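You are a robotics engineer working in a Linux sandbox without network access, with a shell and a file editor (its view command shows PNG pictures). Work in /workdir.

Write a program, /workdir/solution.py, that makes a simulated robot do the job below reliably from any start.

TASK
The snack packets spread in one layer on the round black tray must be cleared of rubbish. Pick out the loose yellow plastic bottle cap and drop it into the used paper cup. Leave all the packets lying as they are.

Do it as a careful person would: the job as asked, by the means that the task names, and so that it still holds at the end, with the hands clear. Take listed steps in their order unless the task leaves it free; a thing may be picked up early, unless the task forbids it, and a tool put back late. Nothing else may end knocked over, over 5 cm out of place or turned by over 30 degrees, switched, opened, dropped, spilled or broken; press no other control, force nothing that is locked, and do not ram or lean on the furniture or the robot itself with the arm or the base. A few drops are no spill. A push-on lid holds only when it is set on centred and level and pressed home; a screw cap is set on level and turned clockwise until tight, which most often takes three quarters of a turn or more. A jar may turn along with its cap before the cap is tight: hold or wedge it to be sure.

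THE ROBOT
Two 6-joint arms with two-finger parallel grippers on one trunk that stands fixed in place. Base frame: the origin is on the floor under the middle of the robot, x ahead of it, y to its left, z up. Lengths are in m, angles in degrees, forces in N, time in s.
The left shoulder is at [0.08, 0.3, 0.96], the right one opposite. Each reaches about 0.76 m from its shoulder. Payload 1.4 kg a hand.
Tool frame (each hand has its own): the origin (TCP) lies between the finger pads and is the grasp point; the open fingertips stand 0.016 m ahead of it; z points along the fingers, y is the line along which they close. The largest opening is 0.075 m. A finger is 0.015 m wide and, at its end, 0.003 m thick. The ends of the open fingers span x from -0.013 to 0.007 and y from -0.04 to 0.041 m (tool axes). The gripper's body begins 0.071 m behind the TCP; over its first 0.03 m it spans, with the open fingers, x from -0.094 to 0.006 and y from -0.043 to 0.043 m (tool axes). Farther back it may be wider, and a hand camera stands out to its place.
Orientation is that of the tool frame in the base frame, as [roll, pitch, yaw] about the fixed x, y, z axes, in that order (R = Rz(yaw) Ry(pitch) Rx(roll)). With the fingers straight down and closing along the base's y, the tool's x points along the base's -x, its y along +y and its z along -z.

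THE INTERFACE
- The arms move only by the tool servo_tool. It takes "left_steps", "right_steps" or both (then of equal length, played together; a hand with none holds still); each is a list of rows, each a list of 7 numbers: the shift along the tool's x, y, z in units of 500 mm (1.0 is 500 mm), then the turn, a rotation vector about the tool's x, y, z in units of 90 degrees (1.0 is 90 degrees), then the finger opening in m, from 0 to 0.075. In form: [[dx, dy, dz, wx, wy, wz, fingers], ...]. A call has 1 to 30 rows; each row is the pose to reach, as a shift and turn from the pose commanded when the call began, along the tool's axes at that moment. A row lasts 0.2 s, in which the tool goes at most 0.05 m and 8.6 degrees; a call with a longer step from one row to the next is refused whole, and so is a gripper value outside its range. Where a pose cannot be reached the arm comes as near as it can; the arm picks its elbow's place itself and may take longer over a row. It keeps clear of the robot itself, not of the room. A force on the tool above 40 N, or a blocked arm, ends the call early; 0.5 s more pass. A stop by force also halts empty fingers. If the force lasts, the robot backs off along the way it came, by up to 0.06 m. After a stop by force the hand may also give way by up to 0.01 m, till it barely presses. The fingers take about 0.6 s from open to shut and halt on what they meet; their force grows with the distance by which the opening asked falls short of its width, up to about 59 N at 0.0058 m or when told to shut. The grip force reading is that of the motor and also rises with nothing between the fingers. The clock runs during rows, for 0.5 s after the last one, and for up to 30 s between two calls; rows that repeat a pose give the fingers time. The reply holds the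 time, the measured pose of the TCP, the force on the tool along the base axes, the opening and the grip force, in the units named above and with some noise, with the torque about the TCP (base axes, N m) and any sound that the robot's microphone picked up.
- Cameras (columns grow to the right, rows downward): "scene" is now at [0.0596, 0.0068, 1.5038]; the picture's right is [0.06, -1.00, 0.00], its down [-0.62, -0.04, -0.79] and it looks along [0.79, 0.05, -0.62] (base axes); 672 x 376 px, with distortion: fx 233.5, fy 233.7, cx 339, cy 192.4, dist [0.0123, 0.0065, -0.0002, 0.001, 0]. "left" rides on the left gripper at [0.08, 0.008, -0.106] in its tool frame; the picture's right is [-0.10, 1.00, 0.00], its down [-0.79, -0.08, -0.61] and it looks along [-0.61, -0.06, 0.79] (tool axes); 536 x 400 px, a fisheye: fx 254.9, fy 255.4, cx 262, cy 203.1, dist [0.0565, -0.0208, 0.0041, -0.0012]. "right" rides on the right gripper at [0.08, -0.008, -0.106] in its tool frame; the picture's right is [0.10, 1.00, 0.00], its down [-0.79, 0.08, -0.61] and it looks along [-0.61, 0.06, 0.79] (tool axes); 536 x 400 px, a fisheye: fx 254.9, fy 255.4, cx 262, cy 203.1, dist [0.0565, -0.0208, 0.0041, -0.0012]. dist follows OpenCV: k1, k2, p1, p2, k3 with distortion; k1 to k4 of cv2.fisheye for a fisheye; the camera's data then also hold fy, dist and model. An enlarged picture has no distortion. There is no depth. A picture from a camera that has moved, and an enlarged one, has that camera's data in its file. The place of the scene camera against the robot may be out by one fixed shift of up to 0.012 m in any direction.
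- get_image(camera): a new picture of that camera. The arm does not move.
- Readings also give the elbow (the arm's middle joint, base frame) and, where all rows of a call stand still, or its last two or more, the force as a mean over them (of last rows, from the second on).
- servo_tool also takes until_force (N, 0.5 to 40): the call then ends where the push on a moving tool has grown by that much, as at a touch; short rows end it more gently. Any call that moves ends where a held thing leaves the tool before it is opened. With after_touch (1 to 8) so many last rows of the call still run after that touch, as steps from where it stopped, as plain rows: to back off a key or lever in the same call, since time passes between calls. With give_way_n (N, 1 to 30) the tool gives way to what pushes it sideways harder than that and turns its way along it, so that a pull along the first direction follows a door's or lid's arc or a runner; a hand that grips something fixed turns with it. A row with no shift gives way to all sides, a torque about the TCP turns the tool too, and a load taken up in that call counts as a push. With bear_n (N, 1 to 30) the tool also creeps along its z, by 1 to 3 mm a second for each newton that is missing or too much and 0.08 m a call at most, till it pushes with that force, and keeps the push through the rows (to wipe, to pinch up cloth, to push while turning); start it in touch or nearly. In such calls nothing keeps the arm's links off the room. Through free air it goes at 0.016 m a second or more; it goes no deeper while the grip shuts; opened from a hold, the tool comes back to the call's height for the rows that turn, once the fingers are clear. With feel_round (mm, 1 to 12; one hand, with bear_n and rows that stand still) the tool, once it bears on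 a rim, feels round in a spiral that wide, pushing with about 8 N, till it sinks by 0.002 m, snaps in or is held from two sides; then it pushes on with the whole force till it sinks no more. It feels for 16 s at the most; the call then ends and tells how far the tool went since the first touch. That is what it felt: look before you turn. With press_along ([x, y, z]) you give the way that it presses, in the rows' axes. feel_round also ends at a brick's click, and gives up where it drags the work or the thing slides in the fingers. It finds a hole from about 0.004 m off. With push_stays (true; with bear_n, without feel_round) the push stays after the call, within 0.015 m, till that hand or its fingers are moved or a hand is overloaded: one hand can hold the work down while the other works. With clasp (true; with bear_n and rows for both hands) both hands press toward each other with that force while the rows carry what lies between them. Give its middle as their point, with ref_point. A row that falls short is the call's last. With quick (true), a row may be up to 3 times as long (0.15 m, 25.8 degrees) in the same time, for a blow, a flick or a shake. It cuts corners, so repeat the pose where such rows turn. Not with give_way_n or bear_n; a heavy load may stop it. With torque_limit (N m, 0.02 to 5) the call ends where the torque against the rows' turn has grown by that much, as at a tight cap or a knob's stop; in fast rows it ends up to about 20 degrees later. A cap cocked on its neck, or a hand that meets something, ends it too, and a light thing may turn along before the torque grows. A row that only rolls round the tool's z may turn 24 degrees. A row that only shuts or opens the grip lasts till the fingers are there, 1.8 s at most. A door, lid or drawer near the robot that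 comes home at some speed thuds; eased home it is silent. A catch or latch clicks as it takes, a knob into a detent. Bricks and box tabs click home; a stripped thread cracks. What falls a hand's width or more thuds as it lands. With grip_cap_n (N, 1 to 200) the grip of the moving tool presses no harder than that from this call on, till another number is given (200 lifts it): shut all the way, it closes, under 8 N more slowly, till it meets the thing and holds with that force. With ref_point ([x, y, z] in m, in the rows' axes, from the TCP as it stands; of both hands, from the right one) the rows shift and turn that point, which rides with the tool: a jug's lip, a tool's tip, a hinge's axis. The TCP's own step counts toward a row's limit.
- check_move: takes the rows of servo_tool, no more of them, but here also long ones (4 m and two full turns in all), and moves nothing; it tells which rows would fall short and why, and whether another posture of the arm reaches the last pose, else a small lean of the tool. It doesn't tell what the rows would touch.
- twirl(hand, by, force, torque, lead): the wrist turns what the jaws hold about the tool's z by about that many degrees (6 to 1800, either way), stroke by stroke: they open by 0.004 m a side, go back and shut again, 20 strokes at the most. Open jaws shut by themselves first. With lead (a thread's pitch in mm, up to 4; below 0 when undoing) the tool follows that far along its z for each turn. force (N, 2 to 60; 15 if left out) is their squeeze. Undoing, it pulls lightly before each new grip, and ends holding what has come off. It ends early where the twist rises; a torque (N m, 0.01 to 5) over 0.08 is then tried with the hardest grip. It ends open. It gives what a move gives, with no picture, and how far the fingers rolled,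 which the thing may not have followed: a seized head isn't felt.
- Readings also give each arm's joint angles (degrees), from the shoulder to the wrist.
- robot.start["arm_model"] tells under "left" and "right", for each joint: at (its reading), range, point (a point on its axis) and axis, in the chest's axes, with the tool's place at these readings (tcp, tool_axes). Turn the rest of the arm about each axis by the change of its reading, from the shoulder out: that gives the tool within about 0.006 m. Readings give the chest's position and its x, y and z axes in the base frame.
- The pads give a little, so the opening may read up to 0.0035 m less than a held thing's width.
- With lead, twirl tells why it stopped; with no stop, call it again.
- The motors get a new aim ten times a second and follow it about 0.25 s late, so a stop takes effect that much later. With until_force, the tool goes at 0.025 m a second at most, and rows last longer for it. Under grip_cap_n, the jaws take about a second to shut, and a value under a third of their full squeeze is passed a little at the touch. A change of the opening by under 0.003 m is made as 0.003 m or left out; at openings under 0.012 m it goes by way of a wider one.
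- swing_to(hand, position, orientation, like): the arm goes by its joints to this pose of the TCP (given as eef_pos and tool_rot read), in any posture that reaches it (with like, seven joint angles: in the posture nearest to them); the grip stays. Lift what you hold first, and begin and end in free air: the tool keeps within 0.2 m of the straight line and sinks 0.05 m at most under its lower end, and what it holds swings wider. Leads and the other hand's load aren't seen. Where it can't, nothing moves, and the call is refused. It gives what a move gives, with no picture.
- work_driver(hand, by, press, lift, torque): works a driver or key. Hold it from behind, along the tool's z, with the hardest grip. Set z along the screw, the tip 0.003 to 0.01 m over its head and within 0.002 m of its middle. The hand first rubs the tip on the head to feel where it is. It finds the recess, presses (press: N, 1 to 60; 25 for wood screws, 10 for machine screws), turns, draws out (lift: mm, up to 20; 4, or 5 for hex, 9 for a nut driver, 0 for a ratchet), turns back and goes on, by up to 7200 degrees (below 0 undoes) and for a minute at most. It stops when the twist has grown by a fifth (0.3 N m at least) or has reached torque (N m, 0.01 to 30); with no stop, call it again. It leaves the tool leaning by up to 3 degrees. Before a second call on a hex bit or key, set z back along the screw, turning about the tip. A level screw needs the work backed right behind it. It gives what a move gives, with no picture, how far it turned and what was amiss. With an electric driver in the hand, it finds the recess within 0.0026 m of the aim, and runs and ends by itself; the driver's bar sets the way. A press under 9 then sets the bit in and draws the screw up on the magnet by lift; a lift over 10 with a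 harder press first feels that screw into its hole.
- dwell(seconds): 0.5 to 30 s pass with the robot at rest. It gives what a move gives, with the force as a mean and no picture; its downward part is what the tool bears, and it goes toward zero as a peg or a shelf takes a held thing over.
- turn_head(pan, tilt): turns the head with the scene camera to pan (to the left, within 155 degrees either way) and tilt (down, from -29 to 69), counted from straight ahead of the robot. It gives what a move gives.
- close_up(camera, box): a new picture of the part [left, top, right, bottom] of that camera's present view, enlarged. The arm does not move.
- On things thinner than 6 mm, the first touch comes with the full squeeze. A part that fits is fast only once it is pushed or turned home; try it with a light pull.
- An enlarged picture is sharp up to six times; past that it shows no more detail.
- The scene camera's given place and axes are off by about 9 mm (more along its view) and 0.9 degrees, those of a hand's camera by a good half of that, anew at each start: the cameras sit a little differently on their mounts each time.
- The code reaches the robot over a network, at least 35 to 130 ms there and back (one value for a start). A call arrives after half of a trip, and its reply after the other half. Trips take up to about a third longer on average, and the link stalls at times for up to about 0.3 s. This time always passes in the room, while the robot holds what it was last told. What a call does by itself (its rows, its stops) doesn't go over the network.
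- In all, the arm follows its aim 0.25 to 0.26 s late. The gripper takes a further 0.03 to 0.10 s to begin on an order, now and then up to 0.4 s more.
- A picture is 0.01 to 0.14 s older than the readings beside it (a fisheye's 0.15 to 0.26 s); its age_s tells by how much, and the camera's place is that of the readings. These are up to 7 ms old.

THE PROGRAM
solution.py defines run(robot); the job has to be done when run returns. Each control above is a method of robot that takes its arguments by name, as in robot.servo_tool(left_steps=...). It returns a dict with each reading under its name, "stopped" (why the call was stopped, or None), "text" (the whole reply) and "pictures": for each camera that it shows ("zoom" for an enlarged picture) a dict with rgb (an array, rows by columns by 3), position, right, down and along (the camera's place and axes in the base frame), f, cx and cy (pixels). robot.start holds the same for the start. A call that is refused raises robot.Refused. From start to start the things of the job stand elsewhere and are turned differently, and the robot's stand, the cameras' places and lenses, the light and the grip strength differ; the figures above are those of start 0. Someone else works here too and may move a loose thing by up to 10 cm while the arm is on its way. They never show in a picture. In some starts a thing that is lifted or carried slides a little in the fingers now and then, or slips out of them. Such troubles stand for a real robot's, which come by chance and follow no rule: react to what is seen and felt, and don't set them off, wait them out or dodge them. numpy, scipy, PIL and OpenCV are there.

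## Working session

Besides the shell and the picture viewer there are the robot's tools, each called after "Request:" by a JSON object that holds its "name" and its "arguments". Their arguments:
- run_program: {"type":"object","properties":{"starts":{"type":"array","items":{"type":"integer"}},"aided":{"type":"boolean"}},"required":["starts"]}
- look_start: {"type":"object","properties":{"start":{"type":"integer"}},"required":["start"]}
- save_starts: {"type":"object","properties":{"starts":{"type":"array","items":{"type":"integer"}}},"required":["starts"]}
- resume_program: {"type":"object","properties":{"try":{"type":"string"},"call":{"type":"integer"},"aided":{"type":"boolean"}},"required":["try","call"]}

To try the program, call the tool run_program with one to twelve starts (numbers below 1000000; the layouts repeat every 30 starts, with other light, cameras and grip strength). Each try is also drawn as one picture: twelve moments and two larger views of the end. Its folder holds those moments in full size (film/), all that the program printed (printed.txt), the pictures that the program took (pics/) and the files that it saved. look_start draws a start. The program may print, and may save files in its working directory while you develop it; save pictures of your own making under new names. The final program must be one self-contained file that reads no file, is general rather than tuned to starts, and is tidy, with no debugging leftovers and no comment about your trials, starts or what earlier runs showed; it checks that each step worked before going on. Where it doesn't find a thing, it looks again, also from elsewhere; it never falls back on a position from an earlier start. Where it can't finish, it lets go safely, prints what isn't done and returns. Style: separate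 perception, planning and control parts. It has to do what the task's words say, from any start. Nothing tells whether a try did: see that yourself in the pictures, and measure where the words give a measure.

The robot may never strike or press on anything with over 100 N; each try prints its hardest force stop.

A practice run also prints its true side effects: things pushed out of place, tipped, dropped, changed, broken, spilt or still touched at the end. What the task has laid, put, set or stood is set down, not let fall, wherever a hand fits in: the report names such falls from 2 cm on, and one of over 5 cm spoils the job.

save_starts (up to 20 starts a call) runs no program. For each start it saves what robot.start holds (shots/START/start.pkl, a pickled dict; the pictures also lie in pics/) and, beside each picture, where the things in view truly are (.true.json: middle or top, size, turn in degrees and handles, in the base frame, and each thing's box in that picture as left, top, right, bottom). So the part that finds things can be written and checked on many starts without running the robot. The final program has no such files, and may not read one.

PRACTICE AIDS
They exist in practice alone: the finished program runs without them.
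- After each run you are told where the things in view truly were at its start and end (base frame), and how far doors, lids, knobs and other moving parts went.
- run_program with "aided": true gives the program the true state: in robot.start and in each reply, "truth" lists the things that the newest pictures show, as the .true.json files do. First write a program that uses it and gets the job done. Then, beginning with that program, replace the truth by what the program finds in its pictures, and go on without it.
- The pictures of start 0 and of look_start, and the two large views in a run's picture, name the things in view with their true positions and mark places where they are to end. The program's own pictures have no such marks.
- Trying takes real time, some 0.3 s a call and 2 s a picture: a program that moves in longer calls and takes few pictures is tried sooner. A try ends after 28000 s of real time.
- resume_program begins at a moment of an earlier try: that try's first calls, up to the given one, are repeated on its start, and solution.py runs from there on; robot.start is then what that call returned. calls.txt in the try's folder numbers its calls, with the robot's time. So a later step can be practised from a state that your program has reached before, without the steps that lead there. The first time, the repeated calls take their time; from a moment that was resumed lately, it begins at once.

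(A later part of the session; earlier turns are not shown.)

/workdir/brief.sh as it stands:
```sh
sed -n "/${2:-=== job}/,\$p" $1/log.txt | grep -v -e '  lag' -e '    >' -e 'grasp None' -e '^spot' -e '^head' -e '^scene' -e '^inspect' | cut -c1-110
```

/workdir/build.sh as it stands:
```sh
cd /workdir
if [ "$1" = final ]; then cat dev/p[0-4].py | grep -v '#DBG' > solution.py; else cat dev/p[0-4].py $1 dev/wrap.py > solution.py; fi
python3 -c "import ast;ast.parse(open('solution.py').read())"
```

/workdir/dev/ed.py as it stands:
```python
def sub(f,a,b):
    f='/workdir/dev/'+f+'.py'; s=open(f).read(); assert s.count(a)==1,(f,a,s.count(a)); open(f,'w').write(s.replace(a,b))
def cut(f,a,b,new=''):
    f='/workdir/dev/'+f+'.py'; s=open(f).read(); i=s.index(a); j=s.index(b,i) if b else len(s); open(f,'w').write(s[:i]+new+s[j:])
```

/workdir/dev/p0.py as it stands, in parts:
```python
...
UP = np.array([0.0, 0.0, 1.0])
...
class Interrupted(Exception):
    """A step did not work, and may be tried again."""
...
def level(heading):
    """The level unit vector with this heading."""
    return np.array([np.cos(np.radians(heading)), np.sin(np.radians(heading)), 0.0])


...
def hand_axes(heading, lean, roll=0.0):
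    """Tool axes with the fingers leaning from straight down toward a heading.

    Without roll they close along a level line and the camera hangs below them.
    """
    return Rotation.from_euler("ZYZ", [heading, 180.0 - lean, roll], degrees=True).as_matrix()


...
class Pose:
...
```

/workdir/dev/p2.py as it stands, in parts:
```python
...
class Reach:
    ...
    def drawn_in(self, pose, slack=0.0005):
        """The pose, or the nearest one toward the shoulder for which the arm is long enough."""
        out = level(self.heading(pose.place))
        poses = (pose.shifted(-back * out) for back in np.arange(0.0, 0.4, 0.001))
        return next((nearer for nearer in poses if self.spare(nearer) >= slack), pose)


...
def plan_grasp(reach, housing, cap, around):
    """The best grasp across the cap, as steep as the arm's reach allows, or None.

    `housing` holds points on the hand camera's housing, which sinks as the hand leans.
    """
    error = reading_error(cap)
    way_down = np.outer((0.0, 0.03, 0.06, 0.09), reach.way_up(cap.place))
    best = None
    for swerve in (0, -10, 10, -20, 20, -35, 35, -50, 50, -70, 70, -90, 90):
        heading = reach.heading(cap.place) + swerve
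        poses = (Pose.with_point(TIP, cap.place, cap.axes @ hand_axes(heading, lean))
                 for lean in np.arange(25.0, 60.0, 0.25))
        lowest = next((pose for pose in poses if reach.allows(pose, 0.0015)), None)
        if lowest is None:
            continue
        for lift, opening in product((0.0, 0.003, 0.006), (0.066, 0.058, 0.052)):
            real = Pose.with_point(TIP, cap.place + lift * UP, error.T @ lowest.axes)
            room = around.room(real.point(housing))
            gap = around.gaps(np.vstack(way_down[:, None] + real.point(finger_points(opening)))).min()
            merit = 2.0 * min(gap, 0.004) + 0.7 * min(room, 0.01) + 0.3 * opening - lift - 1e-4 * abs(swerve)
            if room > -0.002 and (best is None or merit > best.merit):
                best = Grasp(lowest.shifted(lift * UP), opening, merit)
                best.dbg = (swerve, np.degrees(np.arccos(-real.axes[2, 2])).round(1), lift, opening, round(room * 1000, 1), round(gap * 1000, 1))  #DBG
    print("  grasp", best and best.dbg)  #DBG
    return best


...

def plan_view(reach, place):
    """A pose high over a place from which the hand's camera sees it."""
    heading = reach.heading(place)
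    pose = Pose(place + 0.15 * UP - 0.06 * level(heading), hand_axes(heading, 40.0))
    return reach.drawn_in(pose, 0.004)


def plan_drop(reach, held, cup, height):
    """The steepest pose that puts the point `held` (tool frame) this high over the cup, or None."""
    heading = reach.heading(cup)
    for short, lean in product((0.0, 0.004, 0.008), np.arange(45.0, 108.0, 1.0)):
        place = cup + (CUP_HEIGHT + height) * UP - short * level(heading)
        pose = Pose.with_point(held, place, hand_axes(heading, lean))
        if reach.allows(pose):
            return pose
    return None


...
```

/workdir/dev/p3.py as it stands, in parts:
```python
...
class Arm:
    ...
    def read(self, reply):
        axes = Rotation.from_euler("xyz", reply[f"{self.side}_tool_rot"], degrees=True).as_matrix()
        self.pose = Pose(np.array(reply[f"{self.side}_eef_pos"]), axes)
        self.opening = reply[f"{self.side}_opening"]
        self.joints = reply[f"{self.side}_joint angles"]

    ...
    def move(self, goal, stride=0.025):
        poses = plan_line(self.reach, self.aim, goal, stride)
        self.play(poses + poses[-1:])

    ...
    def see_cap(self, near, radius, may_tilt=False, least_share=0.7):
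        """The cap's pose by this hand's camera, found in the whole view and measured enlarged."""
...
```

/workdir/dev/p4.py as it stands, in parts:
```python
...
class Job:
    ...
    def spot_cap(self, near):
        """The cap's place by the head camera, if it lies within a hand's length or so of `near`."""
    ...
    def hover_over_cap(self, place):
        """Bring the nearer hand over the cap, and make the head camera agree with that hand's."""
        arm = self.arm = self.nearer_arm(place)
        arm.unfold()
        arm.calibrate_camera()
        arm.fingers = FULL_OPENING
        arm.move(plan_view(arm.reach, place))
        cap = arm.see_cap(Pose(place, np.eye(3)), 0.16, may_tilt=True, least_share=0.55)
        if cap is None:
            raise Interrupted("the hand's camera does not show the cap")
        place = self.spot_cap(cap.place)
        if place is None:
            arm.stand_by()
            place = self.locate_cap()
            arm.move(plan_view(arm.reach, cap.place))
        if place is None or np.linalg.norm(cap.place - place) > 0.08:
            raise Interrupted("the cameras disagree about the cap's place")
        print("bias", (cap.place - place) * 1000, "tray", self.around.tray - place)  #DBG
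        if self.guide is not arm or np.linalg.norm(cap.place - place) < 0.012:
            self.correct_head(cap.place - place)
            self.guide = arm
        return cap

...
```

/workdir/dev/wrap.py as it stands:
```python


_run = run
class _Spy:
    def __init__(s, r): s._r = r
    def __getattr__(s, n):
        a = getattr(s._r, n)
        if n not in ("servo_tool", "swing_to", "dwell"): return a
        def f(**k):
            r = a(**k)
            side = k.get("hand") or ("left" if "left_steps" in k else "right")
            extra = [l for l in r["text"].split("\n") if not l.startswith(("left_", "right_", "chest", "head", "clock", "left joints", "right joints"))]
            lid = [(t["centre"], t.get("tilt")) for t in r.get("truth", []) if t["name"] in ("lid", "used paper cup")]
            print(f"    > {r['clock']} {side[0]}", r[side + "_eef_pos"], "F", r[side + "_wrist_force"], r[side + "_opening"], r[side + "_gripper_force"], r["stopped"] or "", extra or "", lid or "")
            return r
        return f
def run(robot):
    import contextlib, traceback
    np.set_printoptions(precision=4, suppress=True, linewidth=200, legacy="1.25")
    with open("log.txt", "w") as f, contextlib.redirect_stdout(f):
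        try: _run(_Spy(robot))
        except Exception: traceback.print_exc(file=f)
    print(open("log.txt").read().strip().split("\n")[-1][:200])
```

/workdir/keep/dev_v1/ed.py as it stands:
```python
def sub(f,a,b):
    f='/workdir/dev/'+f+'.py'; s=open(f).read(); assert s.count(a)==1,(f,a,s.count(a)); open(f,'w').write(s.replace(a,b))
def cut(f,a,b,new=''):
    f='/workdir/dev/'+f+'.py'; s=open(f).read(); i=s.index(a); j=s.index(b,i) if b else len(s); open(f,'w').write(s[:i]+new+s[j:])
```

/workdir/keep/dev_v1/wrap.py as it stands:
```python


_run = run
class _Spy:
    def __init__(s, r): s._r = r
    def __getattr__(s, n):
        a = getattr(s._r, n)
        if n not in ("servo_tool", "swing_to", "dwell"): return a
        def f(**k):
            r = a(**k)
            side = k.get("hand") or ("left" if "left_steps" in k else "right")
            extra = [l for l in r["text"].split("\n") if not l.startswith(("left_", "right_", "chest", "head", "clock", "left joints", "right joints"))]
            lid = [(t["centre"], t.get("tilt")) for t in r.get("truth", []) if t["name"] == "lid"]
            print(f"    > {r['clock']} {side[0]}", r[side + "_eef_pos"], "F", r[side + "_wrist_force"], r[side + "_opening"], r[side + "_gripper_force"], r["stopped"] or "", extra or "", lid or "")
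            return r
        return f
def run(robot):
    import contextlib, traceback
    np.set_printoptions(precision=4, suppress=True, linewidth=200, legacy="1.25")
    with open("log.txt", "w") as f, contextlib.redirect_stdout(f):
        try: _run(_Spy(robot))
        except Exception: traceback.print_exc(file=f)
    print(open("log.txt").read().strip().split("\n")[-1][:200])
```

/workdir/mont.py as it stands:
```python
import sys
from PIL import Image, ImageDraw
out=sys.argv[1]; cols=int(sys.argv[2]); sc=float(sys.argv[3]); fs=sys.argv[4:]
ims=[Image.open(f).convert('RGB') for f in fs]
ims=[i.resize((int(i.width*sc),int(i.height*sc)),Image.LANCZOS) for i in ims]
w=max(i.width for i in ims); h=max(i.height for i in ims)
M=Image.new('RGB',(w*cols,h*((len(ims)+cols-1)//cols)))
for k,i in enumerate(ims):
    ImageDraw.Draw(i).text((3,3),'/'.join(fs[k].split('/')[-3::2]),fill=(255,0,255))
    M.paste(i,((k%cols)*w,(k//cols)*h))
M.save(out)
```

View /tmp/m.png

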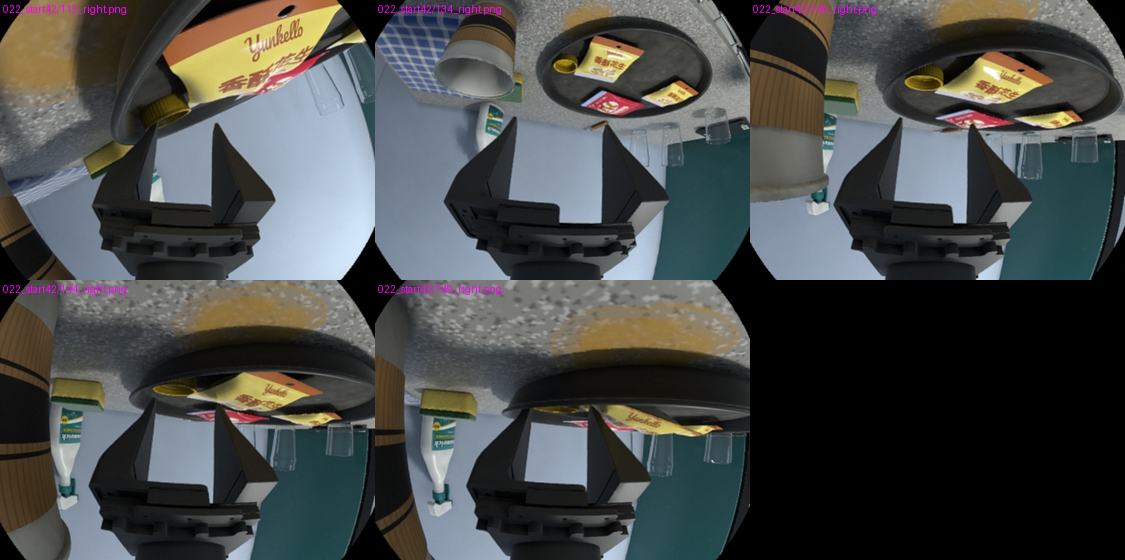

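```bash
cd /workdir && python3 - <<'E'
exec(open('dev/ed.py').read())
sub('p2','if room > -0.002 and (best','if room > -0.002 and gap > -0.01 and (best')
cut('p2','def plan_view(','def plan_drop','''def plan_views(reach, place):
    """Poses high over a place from which the hand's camera sees it: straight on, then from either side."""
    heading = reach.heading(place)
    for height, aside in ((0.15, 0.0), (0.2, 0.1), (0.2, -0.1)):
        over = place + height * UP - 0.06 * level(heading) + aside * level(heading + 90.0)
        yield reach.drawn_in(Pose(over, hand_axes(heading, 40.0)), 0.004)


''')
cut('p4','''        arm.move(plan_view(arm.reach, place))''','''        place = self.spot_cap(cap.place)''','''        for viewpoint in plan_views(arm.reach, place):
            arm.move(viewpoint)
            cap = arm.see_cap(Pose(place, np.eye(3)), 0.16, may_tilt=True, least_share=0.55)
            if cap is not None:
                break
        else:
            raise Interrupted("the hand's camera does not show the cap")
''')
sub('p4','arm.move(plan_view(arm.reach, cap.place))','arm.move(viewpoint)')
E
sh build.sh
```

```text
(no output)
```

Request:
{"name": "run_program", "arguments": {"starts": [306,912,4513,9014,15016,33003,60007,120008,240009,450010,720011,990015]}}

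```text
start 306: the program ran to its end; ended at 72 s after 61 calls; force stops 0; side effects: none; picture: runs/023_start306/film.png
truly, at the start (base frame, m): lid middle [0.64, 0.15, 0.921], turned 0.0 degrees; used paper cup middle [0.62, -0.15, 0.967], turned 0.0 degrees; peanut packet middle [0.641, 0.238, 0.928], turned 90.0 degrees; peanut packet middle [0.641, 0.045, 0.928], turned 90.0 degrees; bean packet middle [0.768, 0.172, 0.928], turned 1.0 degrees; tumbler middle [0.62, 0.45, 0.956], turned 0.0 degrees; round tray middle [0.683, 0.14, 0.922], turned 0.0 degrees; kitchen scale tare button middle [0.564, 0.595, 0.929], slid to -0.0 (shut 0.0, open 0.002); top counter drawer middle [0.725, 0.47, 0.778], slid to 0.0 (shut 0.0, open 0.475); tea towel middle [0.8, -0.287, 0.913], its own corners [[0.967, -0.401, 0.911], [0.965, -0.396, 0.913], [0.958, -0.397, 0.914], [0.954, -0.397, 0.916]], 26% lying open; kitchen scale middle [0.65, 0.65, 0.919], turned -90.0 degrees; counter cupboard door middle [0.527, -0.109, 0.51], turned to 0.0 degrees (shut 0.0, open 94.0); pint glass middle [0.8, 0.46, 0.985], turned 0.0 degrees; second counter drawer middle [0.725, 0.47, 0.635], slid to 0.0 (shut 0.0, open 0.475)
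truly, at the end (base frame, m): lid middle [0.628, -0.156, 0.923], turned -28.0 degrees; used paper cup middle [0.621, -0.151, 0.967], turned 0.0 degrees; peanut packet middle [0.641, 0.238, 0.928], turned 90.0 degrees; peanut packet middle [0.641, 0.045, 0.928], turned 90.0 degrees; bean packet middle [0.768, 0.172, 0.928], turned 1.0 degrees; tumbler middle [0.62, 0.45, 0.956], turned 0.0 degrees; round tray middle [0.683, 0.14, 0.922], turned 0.0 degrees; kitchen scale tare button middle [0.564, 0.595, 0.929], slid to -0.0 (shut 0.0, open 0.002); tea towel middle [0.8, -0.287, 0.913], its own corners [[0.967, -0.401, 0.911], [0.965, -0.396, 0.913], [0.958, -0.397, 0.914], [0.954, -0.397, 0.916]], 26% lying open; pint glass middle [0.8, 0.46, 0.985], turned 0.0 degrees
truly, parts that move: kitchen scale tare button slides from 0 (shut) to 2 (open) mm: -0 at the start, -0 to -0 on the way, -0 at the end; top counter drawer slides from 0 (shut) to 475 (open) mm: 0 at the start, 0 to 0 on the way, 0 at the end; counter cupboard door turns from 0 (shut) to 94 (open) degrees: 0 at the start, 0 to 0 on the way, 0 at the end; second counter drawer slides from 0 (shut) to 475 (open) mm: 0 at the start, 0 to 0 on the way, 0 at the end; spray bottle trigger turns from 0 (shut) to 20 (open) degrees: -0 at the start, -0 to -0 on the way, -0 at the end
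The cap is in the cup.

start 912: the program ran to its end; ended at 75 s after 61 calls; force stops 0; side effects: none; picture: runs/023_start912/film.png
truly, at the start (base frame, m): lid middle [0.64, 0.1, 0.921], turned 0.0 degrees; used paper cup middle [0.62, -0.2, 0.967], turned 0.0 degrees; peanut packet middle [0.641, 0.188, 0.928], turned 90.0 degrees; peanut packet middle [0.641, -0.005, 0.928], turned 90.0 degrees; bean packet middle [0.768, 0.122, 0.928], turned 1.0 degrees; tumbler middle [0.62, 0.4, 0.956], turned 0.0 degrees; kitchen scale tare button middle [0.564, 0.545, 0.929], slid to -0.0 (shut 0.0, open 0.002); round tray middle [0.683, 0.09, 0.922], turned 0.0 degrees; top counter drawer middle [0.725, 0.42, 0.778], slid to 0.0 (shut 0.0, open 0.475); kitchen scale middle [0.65, 0.6, 0.919], turned -90.0 degrees; tea towel middle [0.8, -0.337, 0.913], its own corners [[0.967, -0.451, 0.911], [0.965, -0.446, 0.913], [0.958, -0.447, 0.914], [0.954, -0.447, 0.916]], 26% lying open; counter cupboard door middle [0.527, -0.159, 0.51], turned to 0.0 degrees (shut 0.0, open 94.0); pint glass middle [0.8, 0.41, 0.985], turned 0.0 degrees; second counter drawer middle [0.725, 0.42, 0.635], slid to 0.0 (shut 0.0, open 0.475)
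truly, at the end (base frame, m): lid middle [0.625, -0.205, 0.923], turned 16.0 degrees; used paper cup middle [0.621, -0.201, 0.967], turned -1.0 degrees; peanut packet middle [0.642, 0.188, 0.928], turned 90.0 degrees; peanut packet middle [0.641, -0.005, 0.928], turned 90.0 degrees; bean packet middle [0.769, 0.122, 0.928], turned 1.0 degrees; tumbler middle [0.62, 0.4, 0.956], turned 0.0 degrees; kitchen scale tare button middle [0.564, 0.545, 0.929], slid to -0.0 (shut 0.0, open 0.002); round tray middle [0.683, 0.09, 0.922], turned 0.0 degrees; pint glass middle [0.8, 0.41, 0.985], turned 0.0 degrees; kitchen scale middle [0.65, 0.6, 0.919], turned -90.0 degrees; tea towel middle [0.8, -0.337, 0.913], its own corners [[0.967, -0.451, 0.911], [0.965, -0.446, 0.913], [0.958, -0.447, 0.914], [0.954, -0.447, 0.916]], 26% lying open
truly, parts that move: kitchen scale tare button slides from 0 (shut) to 2 (open) mm: -0 at the start, -0 to -0 on the way, -0 at the end; top counter drawer slides from 0 (shut) to 475 (open) mm: 0 at the start, 0 to 0 on the way, 0 at the end; counter cupboard door turns from 0 (shut) to 94 (open) degrees: 0 at the start, 0 to 0 on the way, 0 at the end; second counter drawer slides from 0 (shut) to 475 (open) mm: 0 at the start, 0 to 0 on the way, 0 at the end; spray bottle trigger turns from 0 (shut) to 20 (open) degrees: -0 at the start, -0 to -0 on the way, -0 at the end
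The cap is in the cup.

start 4513: the program ran to its end; ended at 75 s after 61 calls; force stops 0; side effects: none; picture: runs/023_start4513/film.png
truly, at the start (base frame, m): lid middle [0.64, 0.15, 0.921], turned 0.0 degrees; used paper cup middle [0.62, -0.15, 0.967], turned 0.0 degrees; peanut packet middle [0.641, 0.238, 0.928], turned 90.0 degrees; peanut packet middle [0.641, 0.045, 0.928], turned 90.0 degrees; bean packet middle [0.768, 0.172, 0.928], turned 1.0 degrees; tumbler middle [0.62, 0.45, 0.956], turned 0.0 degrees; round tray middle [0.683, 0.14, 0.922], turned 0.0 degrees; kitchen scale tare button middle [0.564, 0.595, 0.929], slid to -0.0 (shut 0.0, open 0.002); top counter drawer middle [0.725, 0.47, 0.778], slid to 0.0 (shut 0.0, open 0.475); tea towel middle [0.8, -0.287, 0.913], its own corners [[0.967, -0.401, 0.911], [0.965, -0.396, 0.913], [0.958, -0.397, 0.914], [0.954, -0.397, 0.916]], 26% lying open; kitchen scale middle [0.65, 0.65, 0.919], turned -90.0 degrees; counter cupboard door middle [0.527, -0.109, 0.51], turned to 0.0 degrees (shut 0.0, open 94.0); pint glass middle [0.8, 0.46, 0.985], turned 0.0 degrees; second counter drawer middle [0.725, 0.47, 0.635], slid to 0.0 (shut 0.0, open 0.475)
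truly, at the end (base frame, m): lid middle [0.628, -0.155, 0.923], turned -27.0 degrees; used paper cup middle [0.622, -0.151, 0.967], turned -1.0 degrees; peanut packet middle [0.642, 0.238, 0.928], turned 90.0 degrees; peanut packet middle [0.641, 0.045, 0.928], turned 90.0 degrees; bean packet middle [0.769, 0.172, 0.928], turned 1.0 degrees; tumbler middle [0.62, 0.45, 0.956], turned 0.0 degrees; round tray middle [0.683, 0.14, 0.922], turned 0.0 degrees; kitchen scale tare button middle [0.564, 0.595, 0.929], slid to -0.0 (shut 0.0, open 0.002); pint glass middle [0.8, 0.46, 0.985], turned 0.0 degrees; tea towel middle [0.8, -0.287, 0.913], its own corners [[0.967, -0.401, 0.911], [0.965, -0.396, 0.913], [0.958, -0.397, 0.914], [0.954, -0.397, 0.916]], 26% lying open
truly, parts that move: kitchen scale tare button slides from 0 (shut) to 2 (open) mm: -0 at the start, -0 to -0 on the way, -0 at the end; top counter drawer slides from 0 (shut) to 475 (open) mm: 0 at the start, 0 to 0 on the way, 0 at the end; counter cupboard door turns from 0 (shut) to 94 (open) degrees: 0 at the start, 0 to 0 on the way, 0 at the end; second counter drawer slides from 0 (shut) to 475 (open) mm: 0 at the start, 0 to 0 on the way, 0 at the end; spray bottle trigger turns from 0 (shut) to 20 (open) degrees: -0 at the start, -0 to -0 on the way, -0 at the end
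The cap is in the cup.

start 9014: the program ran to its end; ended at 77 s after 61 calls; force stops 0; side effects: none; picture: runs/023_start9014/film.png
truly, at the start (base frame, m): lid middle [0.64, 0.15, 0.921], turned 0.0 degrees; used paper cup middle [0.62, -0.15, 0.967], turned 0.0 degrees; peanut packet middle [0.641, 0.238, 0.928], turned 90.0 degrees; peanut packet middle [0.641, 0.045, 0.928], turned 90.0 degrees; bean packet middle [0.768, 0.172, 0.928], turned 1.0 degrees; tumbler middle [0.62, 0.45, 0.956], turned 0.0 degrees; round tray middle [0.683, 0.14, 0.922], turned 0.0 degrees; kitchen scale tare button middle [0.564, 0.595, 0.929], slid to -0.0 (shut 0.0, open 0.002); top counter drawer middle [0.725, 0.47, 0.778], slid to 0.0 (shut 0.0, open 0.475); tea towel middle [0.8, -0.287, 0.913], its own corners [[0.967, -0.401, 0.911], [0.965, -0.396, 0.913], [0.958, -0.397, 0.914], [0.954, -0.397, 0.916]], 26% lying open; kitchen scale middle [0.65, 0.65, 0.919], turned -90.0 degrees; counter cupboard door middle [0.527, -0.109, 0.51], turned to 0.0 degrees (shut 0.0, open 94.0); pint glass middle [0.8, 0.46, 0.985], turned 0.0 degrees; second counter drawer middle [0.725, 0.47, 0.635], slid to 0.0 (shut 0.0, open 0.475)
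truly, at the end (base frame, m): lid middle [0.626, -0.157, 0.923], turned -26.0 degrees; used paper cup middle [0.621, -0.151, 0.967], turned -1.0 degrees; peanut packet middle [0.642, 0.238, 0.928], turned 90.0 degrees; peanut packet middle [0.641, 0.045, 0.928], turned 90.0 degrees; bean packet middle [0.769, 0.172, 0.928], turned 1.0 degrees; tumbler middle [0.62, 0.45, 0.956], turned 0.0 degrees; round tray middle [0.683, 0.14, 0.922], turned 0.0 degrees; kitchen scale tare button middle [0.564, 0.595, 0.929], slid to -0.0 (shut 0.0, open 0.002); tea towel middle [0.8, -0.287, 0.913], its own corners [[0.967, -0.401, 0.911], [0.965, -0.396, 0.913], [0.958, -0.397, 0.914], [0.954, -0.397, 0.916]], 26% lying open; pint glass middle [0.8, 0.46, 0.985], turned 0.0 degrees
truly, parts that move: kitchen scale tare button slides from 0 (shut) to 2 (open) mm: -0 at the start, -0 to -0 on the way, -0 at the end; top counter drawer slides from 0 (shut) to 475 (open) mm: 0 at the start, 0 to 0 on the way, 0 at the end; counter cupboard door turns from 0 (shut) to 94 (open) degrees: 0 at the start, 0 to 0 on the way, 0 at the end; second counter drawer slides from 0 (shut) to 475 (open) mm: 0 at the start, 0 to 0 on the way, 0 at the end; spray bottle trigger turns from 0 (shut) to 20 (open) degrees: -0 at the start, -0 to -0 on the way, -0 at the end
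The cap is in the cup.

start 15016: the program ran to its end; ended at 75 s after 61 calls; force stops 0; side effects: none; picture: runs/023_start15016/film.png
truly, at the start (base frame, m): lid middle [0.64, 0.15, 0.921], turned 0.0 degrees; used paper cup middle [0.62, -0.15, 0.967], turned 0.0 degrees; peanut packet middle [0.641, 0.238, 0.928], turned 90.0 degrees; peanut packet middle [0.641, 0.045, 0.928], turned 90.0 degrees; bean packet middle [0.768, 0.172, 0.928], turned 1.0 degrees; tumbler middle [0.62, 0.45, 0.956], turned 0.0 degrees; round tray middle [0.683, 0.14, 0.922], turned 0.0 degrees; kitchen scale tare button middle [0.564, 0.595, 0.929], slid to -0.0 (shut 0.0, open 0.002); top counter drawer middle [0.725, 0.47, 0.778], slid to 0.0 (shut 0.0, open 0.475); tea towel middle [0.8, -0.287, 0.913], its own corners [[0.967, -0.401, 0.911], [0.965, -0.396, 0.913], [0.958, -0.397, 0.914], [0.954, -0.397, 0.916]], 26% lying open; kitchen scale middle [0.65, 0.65, 0.919], turned -90.0 degrees; counter cupboard door middle [0.527, -0.109, 0.51], turned to 0.0 degrees (shut 0.0, open 94.0); pint glass middle [0.8, 0.46, 0.985], turned 0.0 degrees; second counter drawer middle [0.725, 0.47, 0.635], slid to 0.0 (shut 0.0, open 0.475)
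truly, at the end (base frame, m): lid middle [0.627, -0.15, 0.923], turned -31.0 degrees; used paper cup middle [0.622, -0.151, 0.967], turned 0.0 degrees; peanut packet middle [0.642, 0.237, 0.928], turned 90.0 degrees; peanut packet middle [0.642, 0.045, 0.928], turned 90.0 degrees; bean packet middle [0.769, 0.171, 0.928], turned 1.0 degrees; tumbler middle [0.62, 0.45, 0.956], turned 0.0 degrees; round tray middle [0.684, 0.14, 0.922], turned 0.0 degrees; kitchen scale tare button middle [0.564, 0.595, 0.929], slid to -0.0 (shut 0.0, open 0.002); tea towel middle [0.8, -0.287, 0.913], its own corners [[0.967, -0.401, 0.911], [0.965, -0.396, 0.913], [0.958, -0.397, 0.914], [0.954, -0.397, 0.916]], 26% lying open; pint glass middle [0.8, 0.46, 0.985], turned 0.0 degrees
truly, parts that move: kitchen scale tare button slides from 0 (shut) to 2 (open) mm: -0 at the start, -0 to -0 on the way, -0 at the end; top counter drawer slides from 0 (shut) to 475 (open) mm: 0 at the start, 0 to 0 on the way, 0 at the end; counter cupboard door turns from 0 (shut) to 94 (open) degrees: 0 at the start, 0 to 0 on the way, 0 at the end; second counter drawer slides from 0 (shut) to 475 (open) mm: 0 at the start, 0 to 0 on the way, 0 at the end; spray bottle trigger turns from 0 (shut) to 20 (open) degrees: -0 at the start, -0 to -0 on the way, -0 at the end
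The cap is in the cup.

start 33003: the program ran to its end; ended at 73 s after 63 calls; force stops 0; side effects: none; picture: runs/023_start33003/film.png
truly, at the start (base frame, m): lid middle [0.69, 0.15, 0.921], turned 0.0 degrees; used paper cup middle [0.67, -0.15, 0.967], turned 0.0 degrees; peanut packet middle [0.691, 0.238, 0.928], turned 90.0 degrees; peanut packet middle [0.691, 0.045, 0.928], turned 90.0 degrees; bean packet middle [0.818, 0.172, 0.928], turned 1.0 degrees; tumbler middle [0.67, 0.45, 0.956], turned 0.0 degrees; kitchen scale tare button middle [0.614, 0.595, 0.929], slid to -0.0 (shut 0.0, open 0.002); round tray middle [0.733, 0.14, 0.922], turned 0.0 degrees; top counter drawer middle [0.775, 0.47, 0.778], slid to 0.0 (shut 0.0, open 0.475)
truly, at the end (base frame, m): used paper cup middle [0.671, -0.151, 0.967], turned -1.0 degrees; peanut packet middle [0.691, 0.238, 0.928], turned 90.0 degrees; peanut packet middle [0.691, 0.045, 0.928], turned 90.0 degrees; bean packet middle [0.818, 0.172, 0.928], turned 1.0 degrees; tumbler middle [0.67, 0.45, 0.956], turned 0.0 degrees; round tray middle [0.733, 0.14, 0.922], turned 0.0 degrees
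truly, parts that move: kitchen scale tare button slides from 0 (shut) to 2 (open) mm: -0 at the start, -0 to -0 on the way, -0 at the end; top counter drawer slides from 0 (shut) to 475 (open) mm: 0 at the start, 0 to 0 on the way, 0 at the end; second counter drawer slides from 0 (shut) to 475 (open) mm: 0 at the start, 0 to 0 on the way, 0 at the end; spray bottle trigger turns from 0 (shut) to 20 (open) degrees: -0 at the start, -0 to -0 on the way, -0 at the end
The cap is in the cup.

start 60007: the program ran to its end; ended at 77 s after 63 calls; force stops 0; side effects: none; picture: runs/023_start60007/film.png
truly, at the start (base frame, m): lid middle [0.69, 0.15, 0.921], turned 0.0 degrees; used paper cup middle [0.67, -0.15, 0.967], turned 0.0 degrees; peanut packet middle [0.691, 0.238, 0.928], turned 90.0 degrees; peanut packet middle [0.691, 0.045, 0.928], turned 90.0 degrees; bean packet middle [0.818, 0.172, 0.928], turned 1.0 degrees; tumbler middle [0.67, 0.45, 0.956], turned 0.0 degrees; kitchen scale tare button middle [0.614, 0.595, 0.929], slid to -0.0 (shut 0.0, open 0.002); round tray middle [0.733, 0.14, 0.922], turned 0.0 degrees; top counter drawer middle [0.775, 0.47, 0.778], slid to 0.0 (shut 0.0, open 0.475)
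truly, at the end (base frame, m): used paper cup middle [0.671, -0.151, 0.967], turned 1.0 degrees; peanut packet middle [0.693, 0.237, 0.928], turned 90.0 degrees; peanut packet middle [0.693, 0.044, 0.928], turned 90.0 degrees; bean packet middle [0.82, 0.171, 0.928], turned 1.0 degrees; tumbler middle [0.67, 0.45, 0.956], turned 0.0 degrees; round tray middle [0.735, 0.139, 0.922], turned 0.0 degrees
truly, parts that move: kitchen scale tare button slides from 0 (shut) to 2 (open) mm: -0 at the start, -0 to -0 on the way, -0 at the end; top counter drawer slides from 0 (shut) to 475 (open) mm: 0 at the start, 0 to 0 on the way, 0 at the end; second counter drawer slides from 0 (shut) to 475 (open) mm: 0 at the start, 0 to 0 on the way, 0 at the end; spray bottle trigger turns from 0 (shut) to 20 (open) degrees: -0 at the start, -0 to -0 on the way, -0 at the end
The cap is in the cup.

start 120008: the program ran to its end; ended at 71 s after 61 calls; force stops 0; side effects: none; picture: runs/023_start120008/film.png
truly, at the start (base frame, m): lid middle [0.69, 0.15, 0.921], turned 0.0 degrees; used paper cup middle [0.67, -0.15, 0.967], turned 0.0 degrees; peanut packet middle [0.691, 0.238, 0.928], turned 90.0 degrees; peanut packet middle [0.691, 0.045, 0.928], turned 90.0 degrees; bean packet middle [0.818, 0.172, 0.928], turned 1.0 degrees; tumbler middle [0.67, 0.45, 0.956], turned 0.0 degrees; kitchen scale tare button middle [0.614, 0.595, 0.929], slid to -0.0 (shut 0.0, open 0.002); round tray middle [0.733, 0.14, 0.922], turned 0.0 degrees; top counter drawer middle [0.775, 0.47, 0.778], slid to 0.0 (shut 0.0, open 0.475)
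truly, at the end (base frame, m): lid middle [0.678, -0.155, 0.923], turned -31.0 degrees; used paper cup middle [0.672, -0.151, 0.967], turned -1.0 degrees; peanut packet middle [0.692, 0.237, 0.928], turned 90.0 degrees; peanut packet middle [0.692, 0.045, 0.928], turned 90.0 degrees; bean packet middle [0.819, 0.172, 0.928], turned 1.0 degrees; tumbler middle [0.67, 0.45, 0.956], turned 0.0 degrees; round tray middle [0.734, 0.14, 0.922], turned 0.0 degrees
truly, parts that move: kitchen scale tare button slides from 0 (shut) to 2 (open) mm: -0 at the start, -0 to -0 on the way, -0 at the end; top counter drawer slides from 0 (shut) to 475 (open) mm: 0 at the start, 0 to 0 on the way, 0 at the end; second counter drawer slides from 0 (shut) to 475 (open) mm: 0 at the start, 0 to 0 on the way, 0 at the end; spray bottle trigger turns from 0 (shut) to 20 (open) degrees: -0 at the start, -0 to -0 on the way, -0 at the end
The cap is in the cup.

start 240009: the program ran to its end; ended at 71 s after 61 calls; force stops 0; side effects: none; picture: runs/023_start240009/film.png
truly, at the start (base frame, m): lid middle [0.69, 0.15, 0.921], turned 0.0 degrees; used paper cup middle [0.67, -0.15, 0.967], turned 0.0 degrees; peanut packet middle [0.691, 0.238, 0.928], turned 90.0 degrees; peanut packet middle [0.691, 0.045, 0.928], turned 90.0 degrees; bean packet middle [0.818, 0.172, 0.928], turned 1.0 degrees; tumbler middle [0.67, 0.45, 0.956], turned 0.0 degrees; kitchen scale tare button middle [0.614, 0.595, 0.929], slid to -0.0 (shut 0.0, open 0.002); round tray middle [0.733, 0.14, 0.922], turned 0.0 degrees; top counter drawer middle [0.775, 0.47, 0.778], slid to 0.0 (shut 0.0, open 0.475)
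truly, at the end (base frame, m): lid middle [0.678, -0.153, 0.923], turned -28.0 degrees; used paper cup middle [0.671, -0.151, 0.967], turned -1.0 degrees; peanut packet middle [0.693, 0.237, 0.928], turned 90.0 degrees; peanut packet middle [0.693, 0.045, 0.928], turned 90.0 degrees; bean packet middle [0.82, 0.171, 0.928], turned 0.0 degrees; tumbler middle [0.67, 0.45, 0.956], turned 0.0 degrees; round tray middle [0.735, 0.14, 0.922], turned 0.0 degrees
truly, parts that move: kitchen scale tare button slides from 0 (shut) to 2 (open) mm: -0 at the start, -0 to -0 on the way, -0 at the end; top counter drawer slides from 0 (shut) to 475 (open) mm: 0 at the start, 0 to 0 on the way, 0 at the end; second counter drawer slides from 0 (shut) to 475 (open) mm: 0 at the start, 0 to 0 on the way, 0 at the end; spray bottle trigger turns from 0 (shut) to 20 (open) degrees: -0 at the start, -0 to -0 on the way, -0 at the end
The cap is in the cup.

start 450010: the program ran to its end; ended at 77 s after 61 calls; force stops 0; side effects: none; picture: runs/023_start450010/film.png
truly, at the start (base frame, m): lid middle [0.69, 0.15, 0.921], turned 0.0 degrees; used paper cup middle [0.67, -0.15, 0.967], turned 0.0 degrees; peanut packet middle [0.691, 0.238, 0.928], turned 90.0 degrees; peanut packet middle [0.691, 0.045, 0.928], turned 90.0 degrees; bean packet middle [0.818, 0.172, 0.928], turned 1.0 degrees; tumbler middle [0.67, 0.45, 0.956], turned 0.0 degrees; kitchen scale tare button middle [0.614, 0.595, 0.929], slid to -0.0 (shut 0.0, open 0.002); round tray middle [0.733, 0.14, 0.922], turned 0.0 degrees; top counter drawer middle [0.775, 0.47, 0.778], slid to 0.0 (shut 0.0, open 0.475)
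truly, at the end (base frame, m): lid middle [0.677, -0.156, 0.923], turned -25.0 degrees; used paper cup middle [0.671, -0.151, 0.967], turned -1.0 degrees; peanut packet middle [0.692, 0.237, 0.928], turned 90.0 degrees; peanut packet middle [0.692, 0.045, 0.928], turned 90.0 degrees; bean packet middle [0.819, 0.172, 0.928], turned 1.0 degrees; tumbler middle [0.67, 0.45, 0.956], turned 0.0 degrees; round tray middle [0.734, 0.14, 0.922], turned 0.0 degrees
truly, parts that move: kitchen scale tare button slides from 0 (shut) to 2 (open) mm: -0 at the start, -0 to -0 on the way, -0 at the end; top counter drawer slides from 0 (shut) to 475 (open) mm: 0 at the start, 0 to 0 on the way, 0 at the end; second counter drawer slides from 0 (shut) to 475 (open) mm: 0 at the start, 0 to 0 on the way, 0 at the end; spray bottle trigger turns from 0 (shut) to 20 (open) degrees: -0 at the start, -0 to -0 on the way, -0 at the end
The cap is in the cup.

start 720011: the program ran to its end; ended at 71 s after 61 calls; force stops 0; side effects: none; picture: runs/023_start720011/film.png
truly, at the start (base frame, m): lid middle [0.69, 0.15, 0.921], turned 0.0 degrees; used paper cup middle [0.67, -0.15, 0.967], turned 0.0 degrees; peanut packet middle [0.691, 0.238, 0.928], turned 90.0 degrees; peanut packet middle [0.691, 0.045, 0.928], turned 90.0 degrees; bean packet middle [0.818, 0.172, 0.928], turned 1.0 degrees; tumbler middle [0.67, 0.45, 0.956], turned 0.0 degrees; kitchen scale tare button middle [0.614, 0.595, 0.929], slid to -0.0 (shut 0.0, open 0.002); round tray middle [0.733, 0.14, 0.922], turned 0.0 degrees; top counter drawer middle [0.775, 0.47, 0.778], slid to 0.0 (shut 0.0, open 0.475)
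truly, at the end (base frame, m): lid middle [0.68, -0.153, 0.923], turned -25.0 degrees; used paper cup middle [0.672, -0.151, 0.967], turned -1.0 degrees; peanut packet middle [0.691, 0.238, 0.928], turned 90.0 degrees; peanut packet middle [0.691, 0.045, 0.928], turned 90.0 degrees; bean packet middle [0.818, 0.172, 0.928], turned 1.0 degrees; tumbler middle [0.67, 0.45, 0.956], turned 0.0 degrees; round tray middle [0.733, 0.14, 0.922], turned 0.0 degrees
truly, parts that move: kitchen scale tare button slides from 0 (shut) to 2 (open) mm: -0 at the start, -0 to -0 on the way, -0 at the end; top counter drawer slides from 0 (shut) to 475 (open) mm: 0 at the start, 0 to 0 on the way, 0 at the end; second counter drawer slides from 0 (shut) to 475 (open) mm: 0 at the start, 0 to 0 on the way, 0 at the end; spray bottle trigger turns from 0 (shut) to 20 (open) degrees: -0 at the start, -0 to -0 on the way, -0 at the end
The cap is in the cup.

start 990015: the program ran to its end; ended at 74 s after 61 calls; force stops 0; side effects: none; picture: runs/023_start990015/film.png
truly, at the start (base frame, m): lid middle [0.69, 0.15, 0.921], turned 0.0 degrees; used paper cup middle [0.67, -0.15, 0.967], turned 0.0 degrees; peanut packet middle [0.691, 0.238, 0.928], turned 90.0 degrees; peanut packet middle [0.691, 0.045, 0.928], turned 90.0 degrees; bean packet middle [0.818, 0.172, 0.928], turned 1.0 degrees; tumbler middle [0.67, 0.45, 0.956], turned 0.0 degrees; kitchen scale tare button middle [0.614, 0.595, 0.929], slid to -0.0 (shut 0.0, open 0.002); round tray middle [0.733, 0.14, 0.922], turned 0.0 degrees; top counter drawer middle [0.775, 0.47, 0.778], slid to 0.0 (shut 0.0, open 0.475)
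truly, at the end (base frame, m): lid middle [0.678, -0.156, 0.923], turned -25.0 degrees; used paper cup middle [0.672, -0.151, 0.967], turned -1.0 degrees; peanut packet middle [0.691, 0.238, 0.928], turned 90.0 degrees; peanut packet middle [0.691, 0.045, 0.928], turned 90.0 degrees; bean packet middle [0.818, 0.172, 0.928], turned 1.0 degrees; tumbler middle [0.67, 0.45, 0.956], turned 0.0 degrees; round tray middle [0.733, 0.14, 0.922], turned 0.0 degrees
truly, parts that move: kitchen scale tare button slides from 0 (shut) to 2 (open) mm: -0 at the start, -0 to -0 on the way, -0 at the end; top counter drawer slides from 0 (shut) to 475 (open) mm: 0 at the start, 0 to 0 on the way, 0 at the end; second counter drawer slides from 0 (shut) to 475 (open) mm: 0 at the start, 0 to 0 on the way, 0 at the end; spray bottle trigger turns from 0 (shut) to 20 (open) degrees: -0 at the start, -0 to -0 on the way, -0 at the end
The cap is in the cup.
```

```bash
cd /workdir && python3 mont.py /tmp/m.png 2 1.0 $(ls runs/023_start33003/pics/*_right.png | tail -1) $(ls runs/023_start60007/pics/*_right.png | tail -1); for d in runs/023_*; do echo "$d $(grep -h -e 'in cup' $d/log.txt) $(grep '^miss' $d/log.txt | tail -1 | cut -c1-40) | $(grep '^cap' $d/log.txt | sed -n '4,6p' | sed 's/^cap \[[^]]*\] \[[^]]*\]//' | tr '\n' ' ' | tr -s ' ')"; done; grep -c None runs/023_*/log.txt | tr '\n' ' '
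```

```text
runs/023_start120008 in cup 0.25726807 miss [-2.5857 -0.6524 -0.    ] 0.0314051 |  [ 0.5 -2. 1.2] (0.96, 0.56, 'U') [ 2.4 -0. 1.1] (0.96, 0.55, 'U') [ 2.1 -0.3 0.9] (0.9, 0.59, 'U') 
runs/023_start15016 in cup 0.17568412 miss [-2.0938  2.9186 -0.    ] 0.0287472 |  [-1. 0.5 2.4] (0.96, 0.58, 'U') [-1.1 -0. 2.7] (0.86, 0.59, 'U') [-2. 0.5 3.4] (0.9, 0.59, 'U') 
runs/023_start240009 in cup 0.23646292 miss [-0.3352 -0.013  -0.    ] 0.0397043 |  [-0.4 -1.6 1.1] (0.98, 0.58, 'U') [-0.3 0.2 1.4] (0.86, 0.61, 'U') [-0.7 0. 1.1] (0.82, 0.59, 'U') 
runs/023_start306 in cup 0.18240006 miss [ 0.3022 -0.6102 -0.    ] 0.0312589 |  [1.1 0.8 0.5] (0.97, 0.59, 'U') [-0.1 0.3 2.2] (0.89, 0.6, 'U') [-1.2 0.3 2.8] (0.92, 0.58, 'U') 
runs/023_start33003 in cup 0.22525814 miss [ 2.2219  1.2581 -0.    ] 0.0112619 |  [-0.3 -1.5 1.6] (0.98, 0.53, 'U') [ 1.1 -0.1 1.2] (0.86, 0.55, 'U') [-0.2 0.2 1. ] (0.78, 0.55, 'U') 
runs/023_start450010 in cup 0.22546527 miss [ 0.1615 -1.0448 -0.    ] 0.0320391 |  [-0.4 0.9 1.1] (1.0, 0.51, 'U') [-0.2 0.1 1.5] (0.86, 0.53, 'U') [-1.8 1.1 0.1] (0.82, 0.55, 'U') 
runs/023_start4513 in cup 0.21810931 miss [ 0.4208 -1.247  -0.    ] 0.0404399 |  [-0.5 -1.8 1.9] (0.96, 0.61, 'U') [1.9 0.2 0.3] (0.94, 0.62, 'U') [1.2 0.1 0.4] (0.92, 0.62, 'U') 
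runs/023_start60007 in cup 0.35982403 miss [-1.799   0.3737 -0.    ] 0.0079347 |  [-0.9 -3. 1.2] (0.84, 0.54, 'U') [ 0.7 -0.1 1.5] (0.88, 0.57, 'U') [0.3 0.1 1. ] (0.86, 0.53, 'U') 
runs/023_start720011 in cup 0.2219027 miss [-1.6812 -1.5249 -0.    ] 0.0353658 |  [ 0.8 -1.8 6.3] (0.96, 0.6, 'U') [ 0.5 -0.2 4. ] (0.98, 0.62, 'U') [ 0.3 -0. 4. ] (0.96, 0.63, 'U') 
runs/023_start9014 in cup 0.18483335 miss [-0.9909  3.3225 -0.    ] 0.0308911 |  [1.1 0.4 0.8] (0.97, 0.6, 'U') [0.1 0. 2.1] (0.9, 0.6, 'U') [-0.1 0.4 2.3] (0.93, 0.62, 'U') 
runs/023_start912 in cup 0.2051152 miss [-3.1174 -2.686  -0.    ] 0.0266399 |  [2. 2.2 1.9] (0.94, 0.55, 'U') [ 2.1 -0.7 0.9] (0.9, 0.55, 'U') [ 1.7 -0.2 1.2] (0.96, 0.55, 'U') 
runs/023_start990015 in cup 0.19398487 miss [ 3.4901 -0.4743 -0.    ] 0.0260731 |  [-1.3 -1.8 1.2] (0.98, 0.55, 'U') [-0.6 0.2 4.6] (0.9, 0.59, 'U') [-1.2 0.6 4.6] (0.9, 0.6, 'U') 
runs/023_start120008/log.txt:0 runs/023_start15016/log.txt:0 runs/023_start240009/log.txt:0 runs/023_start306/log.txt:0 runs/023_start33003/log.txt:2 runs/023_start450010/log.txt:0 runs/023_start4513/log.txt:0 runs/023_start60007/log.txt:0 runs/023_start720011/log.txt:0 runs/023_start9014/log.txt:0 runs/023_start912/log.txt:0 runs/023_start990015/log.txt:0 
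```

View /tmp/m.png

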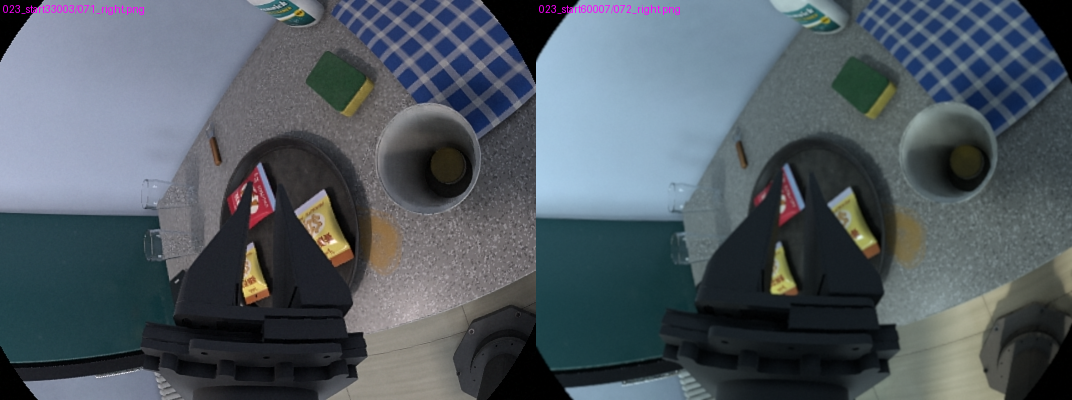

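```bash
cd /workdir && sh brief.sh runs/023_start33003 'head cup' | cut -c1-100; grep None runs/023_start33003/log.txt; grep -A22 -m1 '^miss' runs/023_start60007/log.txt | cut -c1-110
```

```text
shift [0.7 0.7 9. ] [ 0.4  0.5 -0.3 -0.3 -0.1  1.  -0.  -1.1]
cap [0.6871 0.1501 0.9087] [1.6 2.1 0. ] [-97.5  35.3 137.7] (1.0, 0.61, 'U')
bias [-4.2345 -7.202  -3.8361] tray [ 0.0391 -0.0134 -0.004 ]
  grasp (0, 45.5, 0.0, 0.066, 1.5, 4.7)
cap [0.6908 0.151  0.911 ] [1.6 2.  0. ] [-34.9   8.7  54.8] (0.99, 0.6, 'U')
  grasp (0, 46.3, 0.0, 0.066, 1.7, 4.4)
cap [0.6918 0.1524 0.9114] [1.6 2.  0. ] [-13.1   2.3  26.6] (0.99, 0.58, 'U')
  grasp (0, 46.5, 0.0, 0.066, 1.8, 4.3)
cap [0.6932 0.1524 0.9111] [1.6 2.  0. ] [-0.3 -1.5  1.6] (0.98, 0.53, 'U')
cap [0.6559 0.1606 0.9677] [2.1 3.5 0.1] [ 1.1 -0.1  1.2] (0.86, 0.55, 'U')
cap [ 0.6184 -0.1075  1.058 ] [-16.9 -36.6 -21.5] [-0.2  0.2  1. ] (0.78, 0.55, 'U')
cup [ 0.6795 -0.1499  0.9064] 0.94
miss [ 64.9893 -45.2325  -0.    ] 0.04433310173531034
cup [ 0.6786 -0.1442  0.9057] 0.99
miss [-0.8293  6.712  -0.    ] 0.048431955491042386
cup [ 0.6798 -0.1462  0.9106] 0.8
miss [ 2.2219  1.2581 -0.    ] 0.011261944278467037
in cup 0.22525814
The cap is in the cup.
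head cup None
head cup None
miss [ 23.495  -44.3127  -0.    ] 0.040235528007337526
    > 46.6 l [0.6433, -0.1389, 1.0967] F [-8.5, 6.5, -2.3] 0.04 15.9   
      lag [-1.6  1.8  6.8] [-0.6 -0.4 -0.1]
cup [ 0.6833 -0.1531  0.9407] 0.98
miss [31.1126 -7.2488 -0.    ] 0.04186205122488172
    > 48.1 l [0.6722, -0.1491, 1.0799] F [-3.9, 3.1, -0.5] 0.04 16.2   
      lag [-2.9 -1.9  2.1] [ 0.2  0.4 -0.3]
cup [ 0.6777 -0.1428  0.9403] 0.92
miss [-3.4923 13.1005 -0.    ] 0.027343360287139337
    > 49.5 l [0.671, -0.1383, 1.0631] F [-2.3, 0.8, -2.3] 0.04 15.7   
      lag [  0.5  -2.7 -15.5] [ 0.8  1.2 -0.1]
cup [ 0.6782 -0.1446  0.9416] 0.95
miss [-1.799   0.3737 -0.    ] 0.007934786081181797
    > 51.3 l [0.6709, -0.1384, 1.0635] F [1.6, -2.5, -2.1] 0.0598 0.1  ['heard: thud'] 
      lag [  0.4  -2.8 -15.1] [ 0.7  1.1 -0.1]
    > 52.7 l [0.6551, -0.1295, 1.1113] F [11.4, -8.5, 2.1] 0.0598 0.1   
      lag [ 0.9 -5.5 -7.3] [ 0.2  0.3 -0.2]
    > 56.3 l [0.4431, 0.2989, 1.1289] F [1.5, 0.2, 0.2] 0.0598 0.1   
      lag [ 2.9 -1.1 -1.2] [-0.2  0.1 -0. ]
    > 57.1 l [0.4423, 0.2997, 1.1304] F [2.7, -0.8, 2.7] 0.0598 0.0   
head cup [ 0.6928 -0.147   0.9308]
inspect (0, 60, -115, 0.3, 0.32, 0.5895452361538169, -0.16981423556563735) [ 0.6529 -0.0859  1.1611]
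    > 60.0 r [0.3964, -0.2993, 0.9801] F [-0.7, 0.9, -2.6] 0.0749 0.0   
```

```bash
cd /workdir && grep -n 'head cup' runs/023_start33003/log.txt; ls runs/023_start33003/pics | grep png | tr '\n' ' '; grep -c 'head cup None' runs/0[12]*/log.txt | grep -v ':0'
```

```text
1:head cup None
2:head cup [ 0.668  -0.1431  0.9086]
45:head cup [ 0.6718 -0.1461  0.9071]
66:head cup None
67:head cup [ 0.6737 -0.1461  0.9071]
000_left.png 000_right.png 000_scene.png 002_scene.png 003_zoom.png 005_scene.png 006_zoom.png 007_zoom.png 009_scene.png 010_zoom.png 016_left.png 019_zoom.png 021_zoom.png 023_left.png 024_zoom.png 026_zoom.png 029_left.png 030_zoom.png 034_left.png 035_zoom.png 039_left.png 040_zoom.png 044_left.png 045_zoom.png 046_zoom.png 048_left.png 049_zoom.png 050_left.png 053_left.png 055_left.png 062_scene.png 063_zoom.png 064_zoom.png 071_right.png runs/018_start32/log.txt:1
runs/021_start34/log.txt:1
runs/022_start47/log.txt:1
runs/023_start33003/log.txt:2
```

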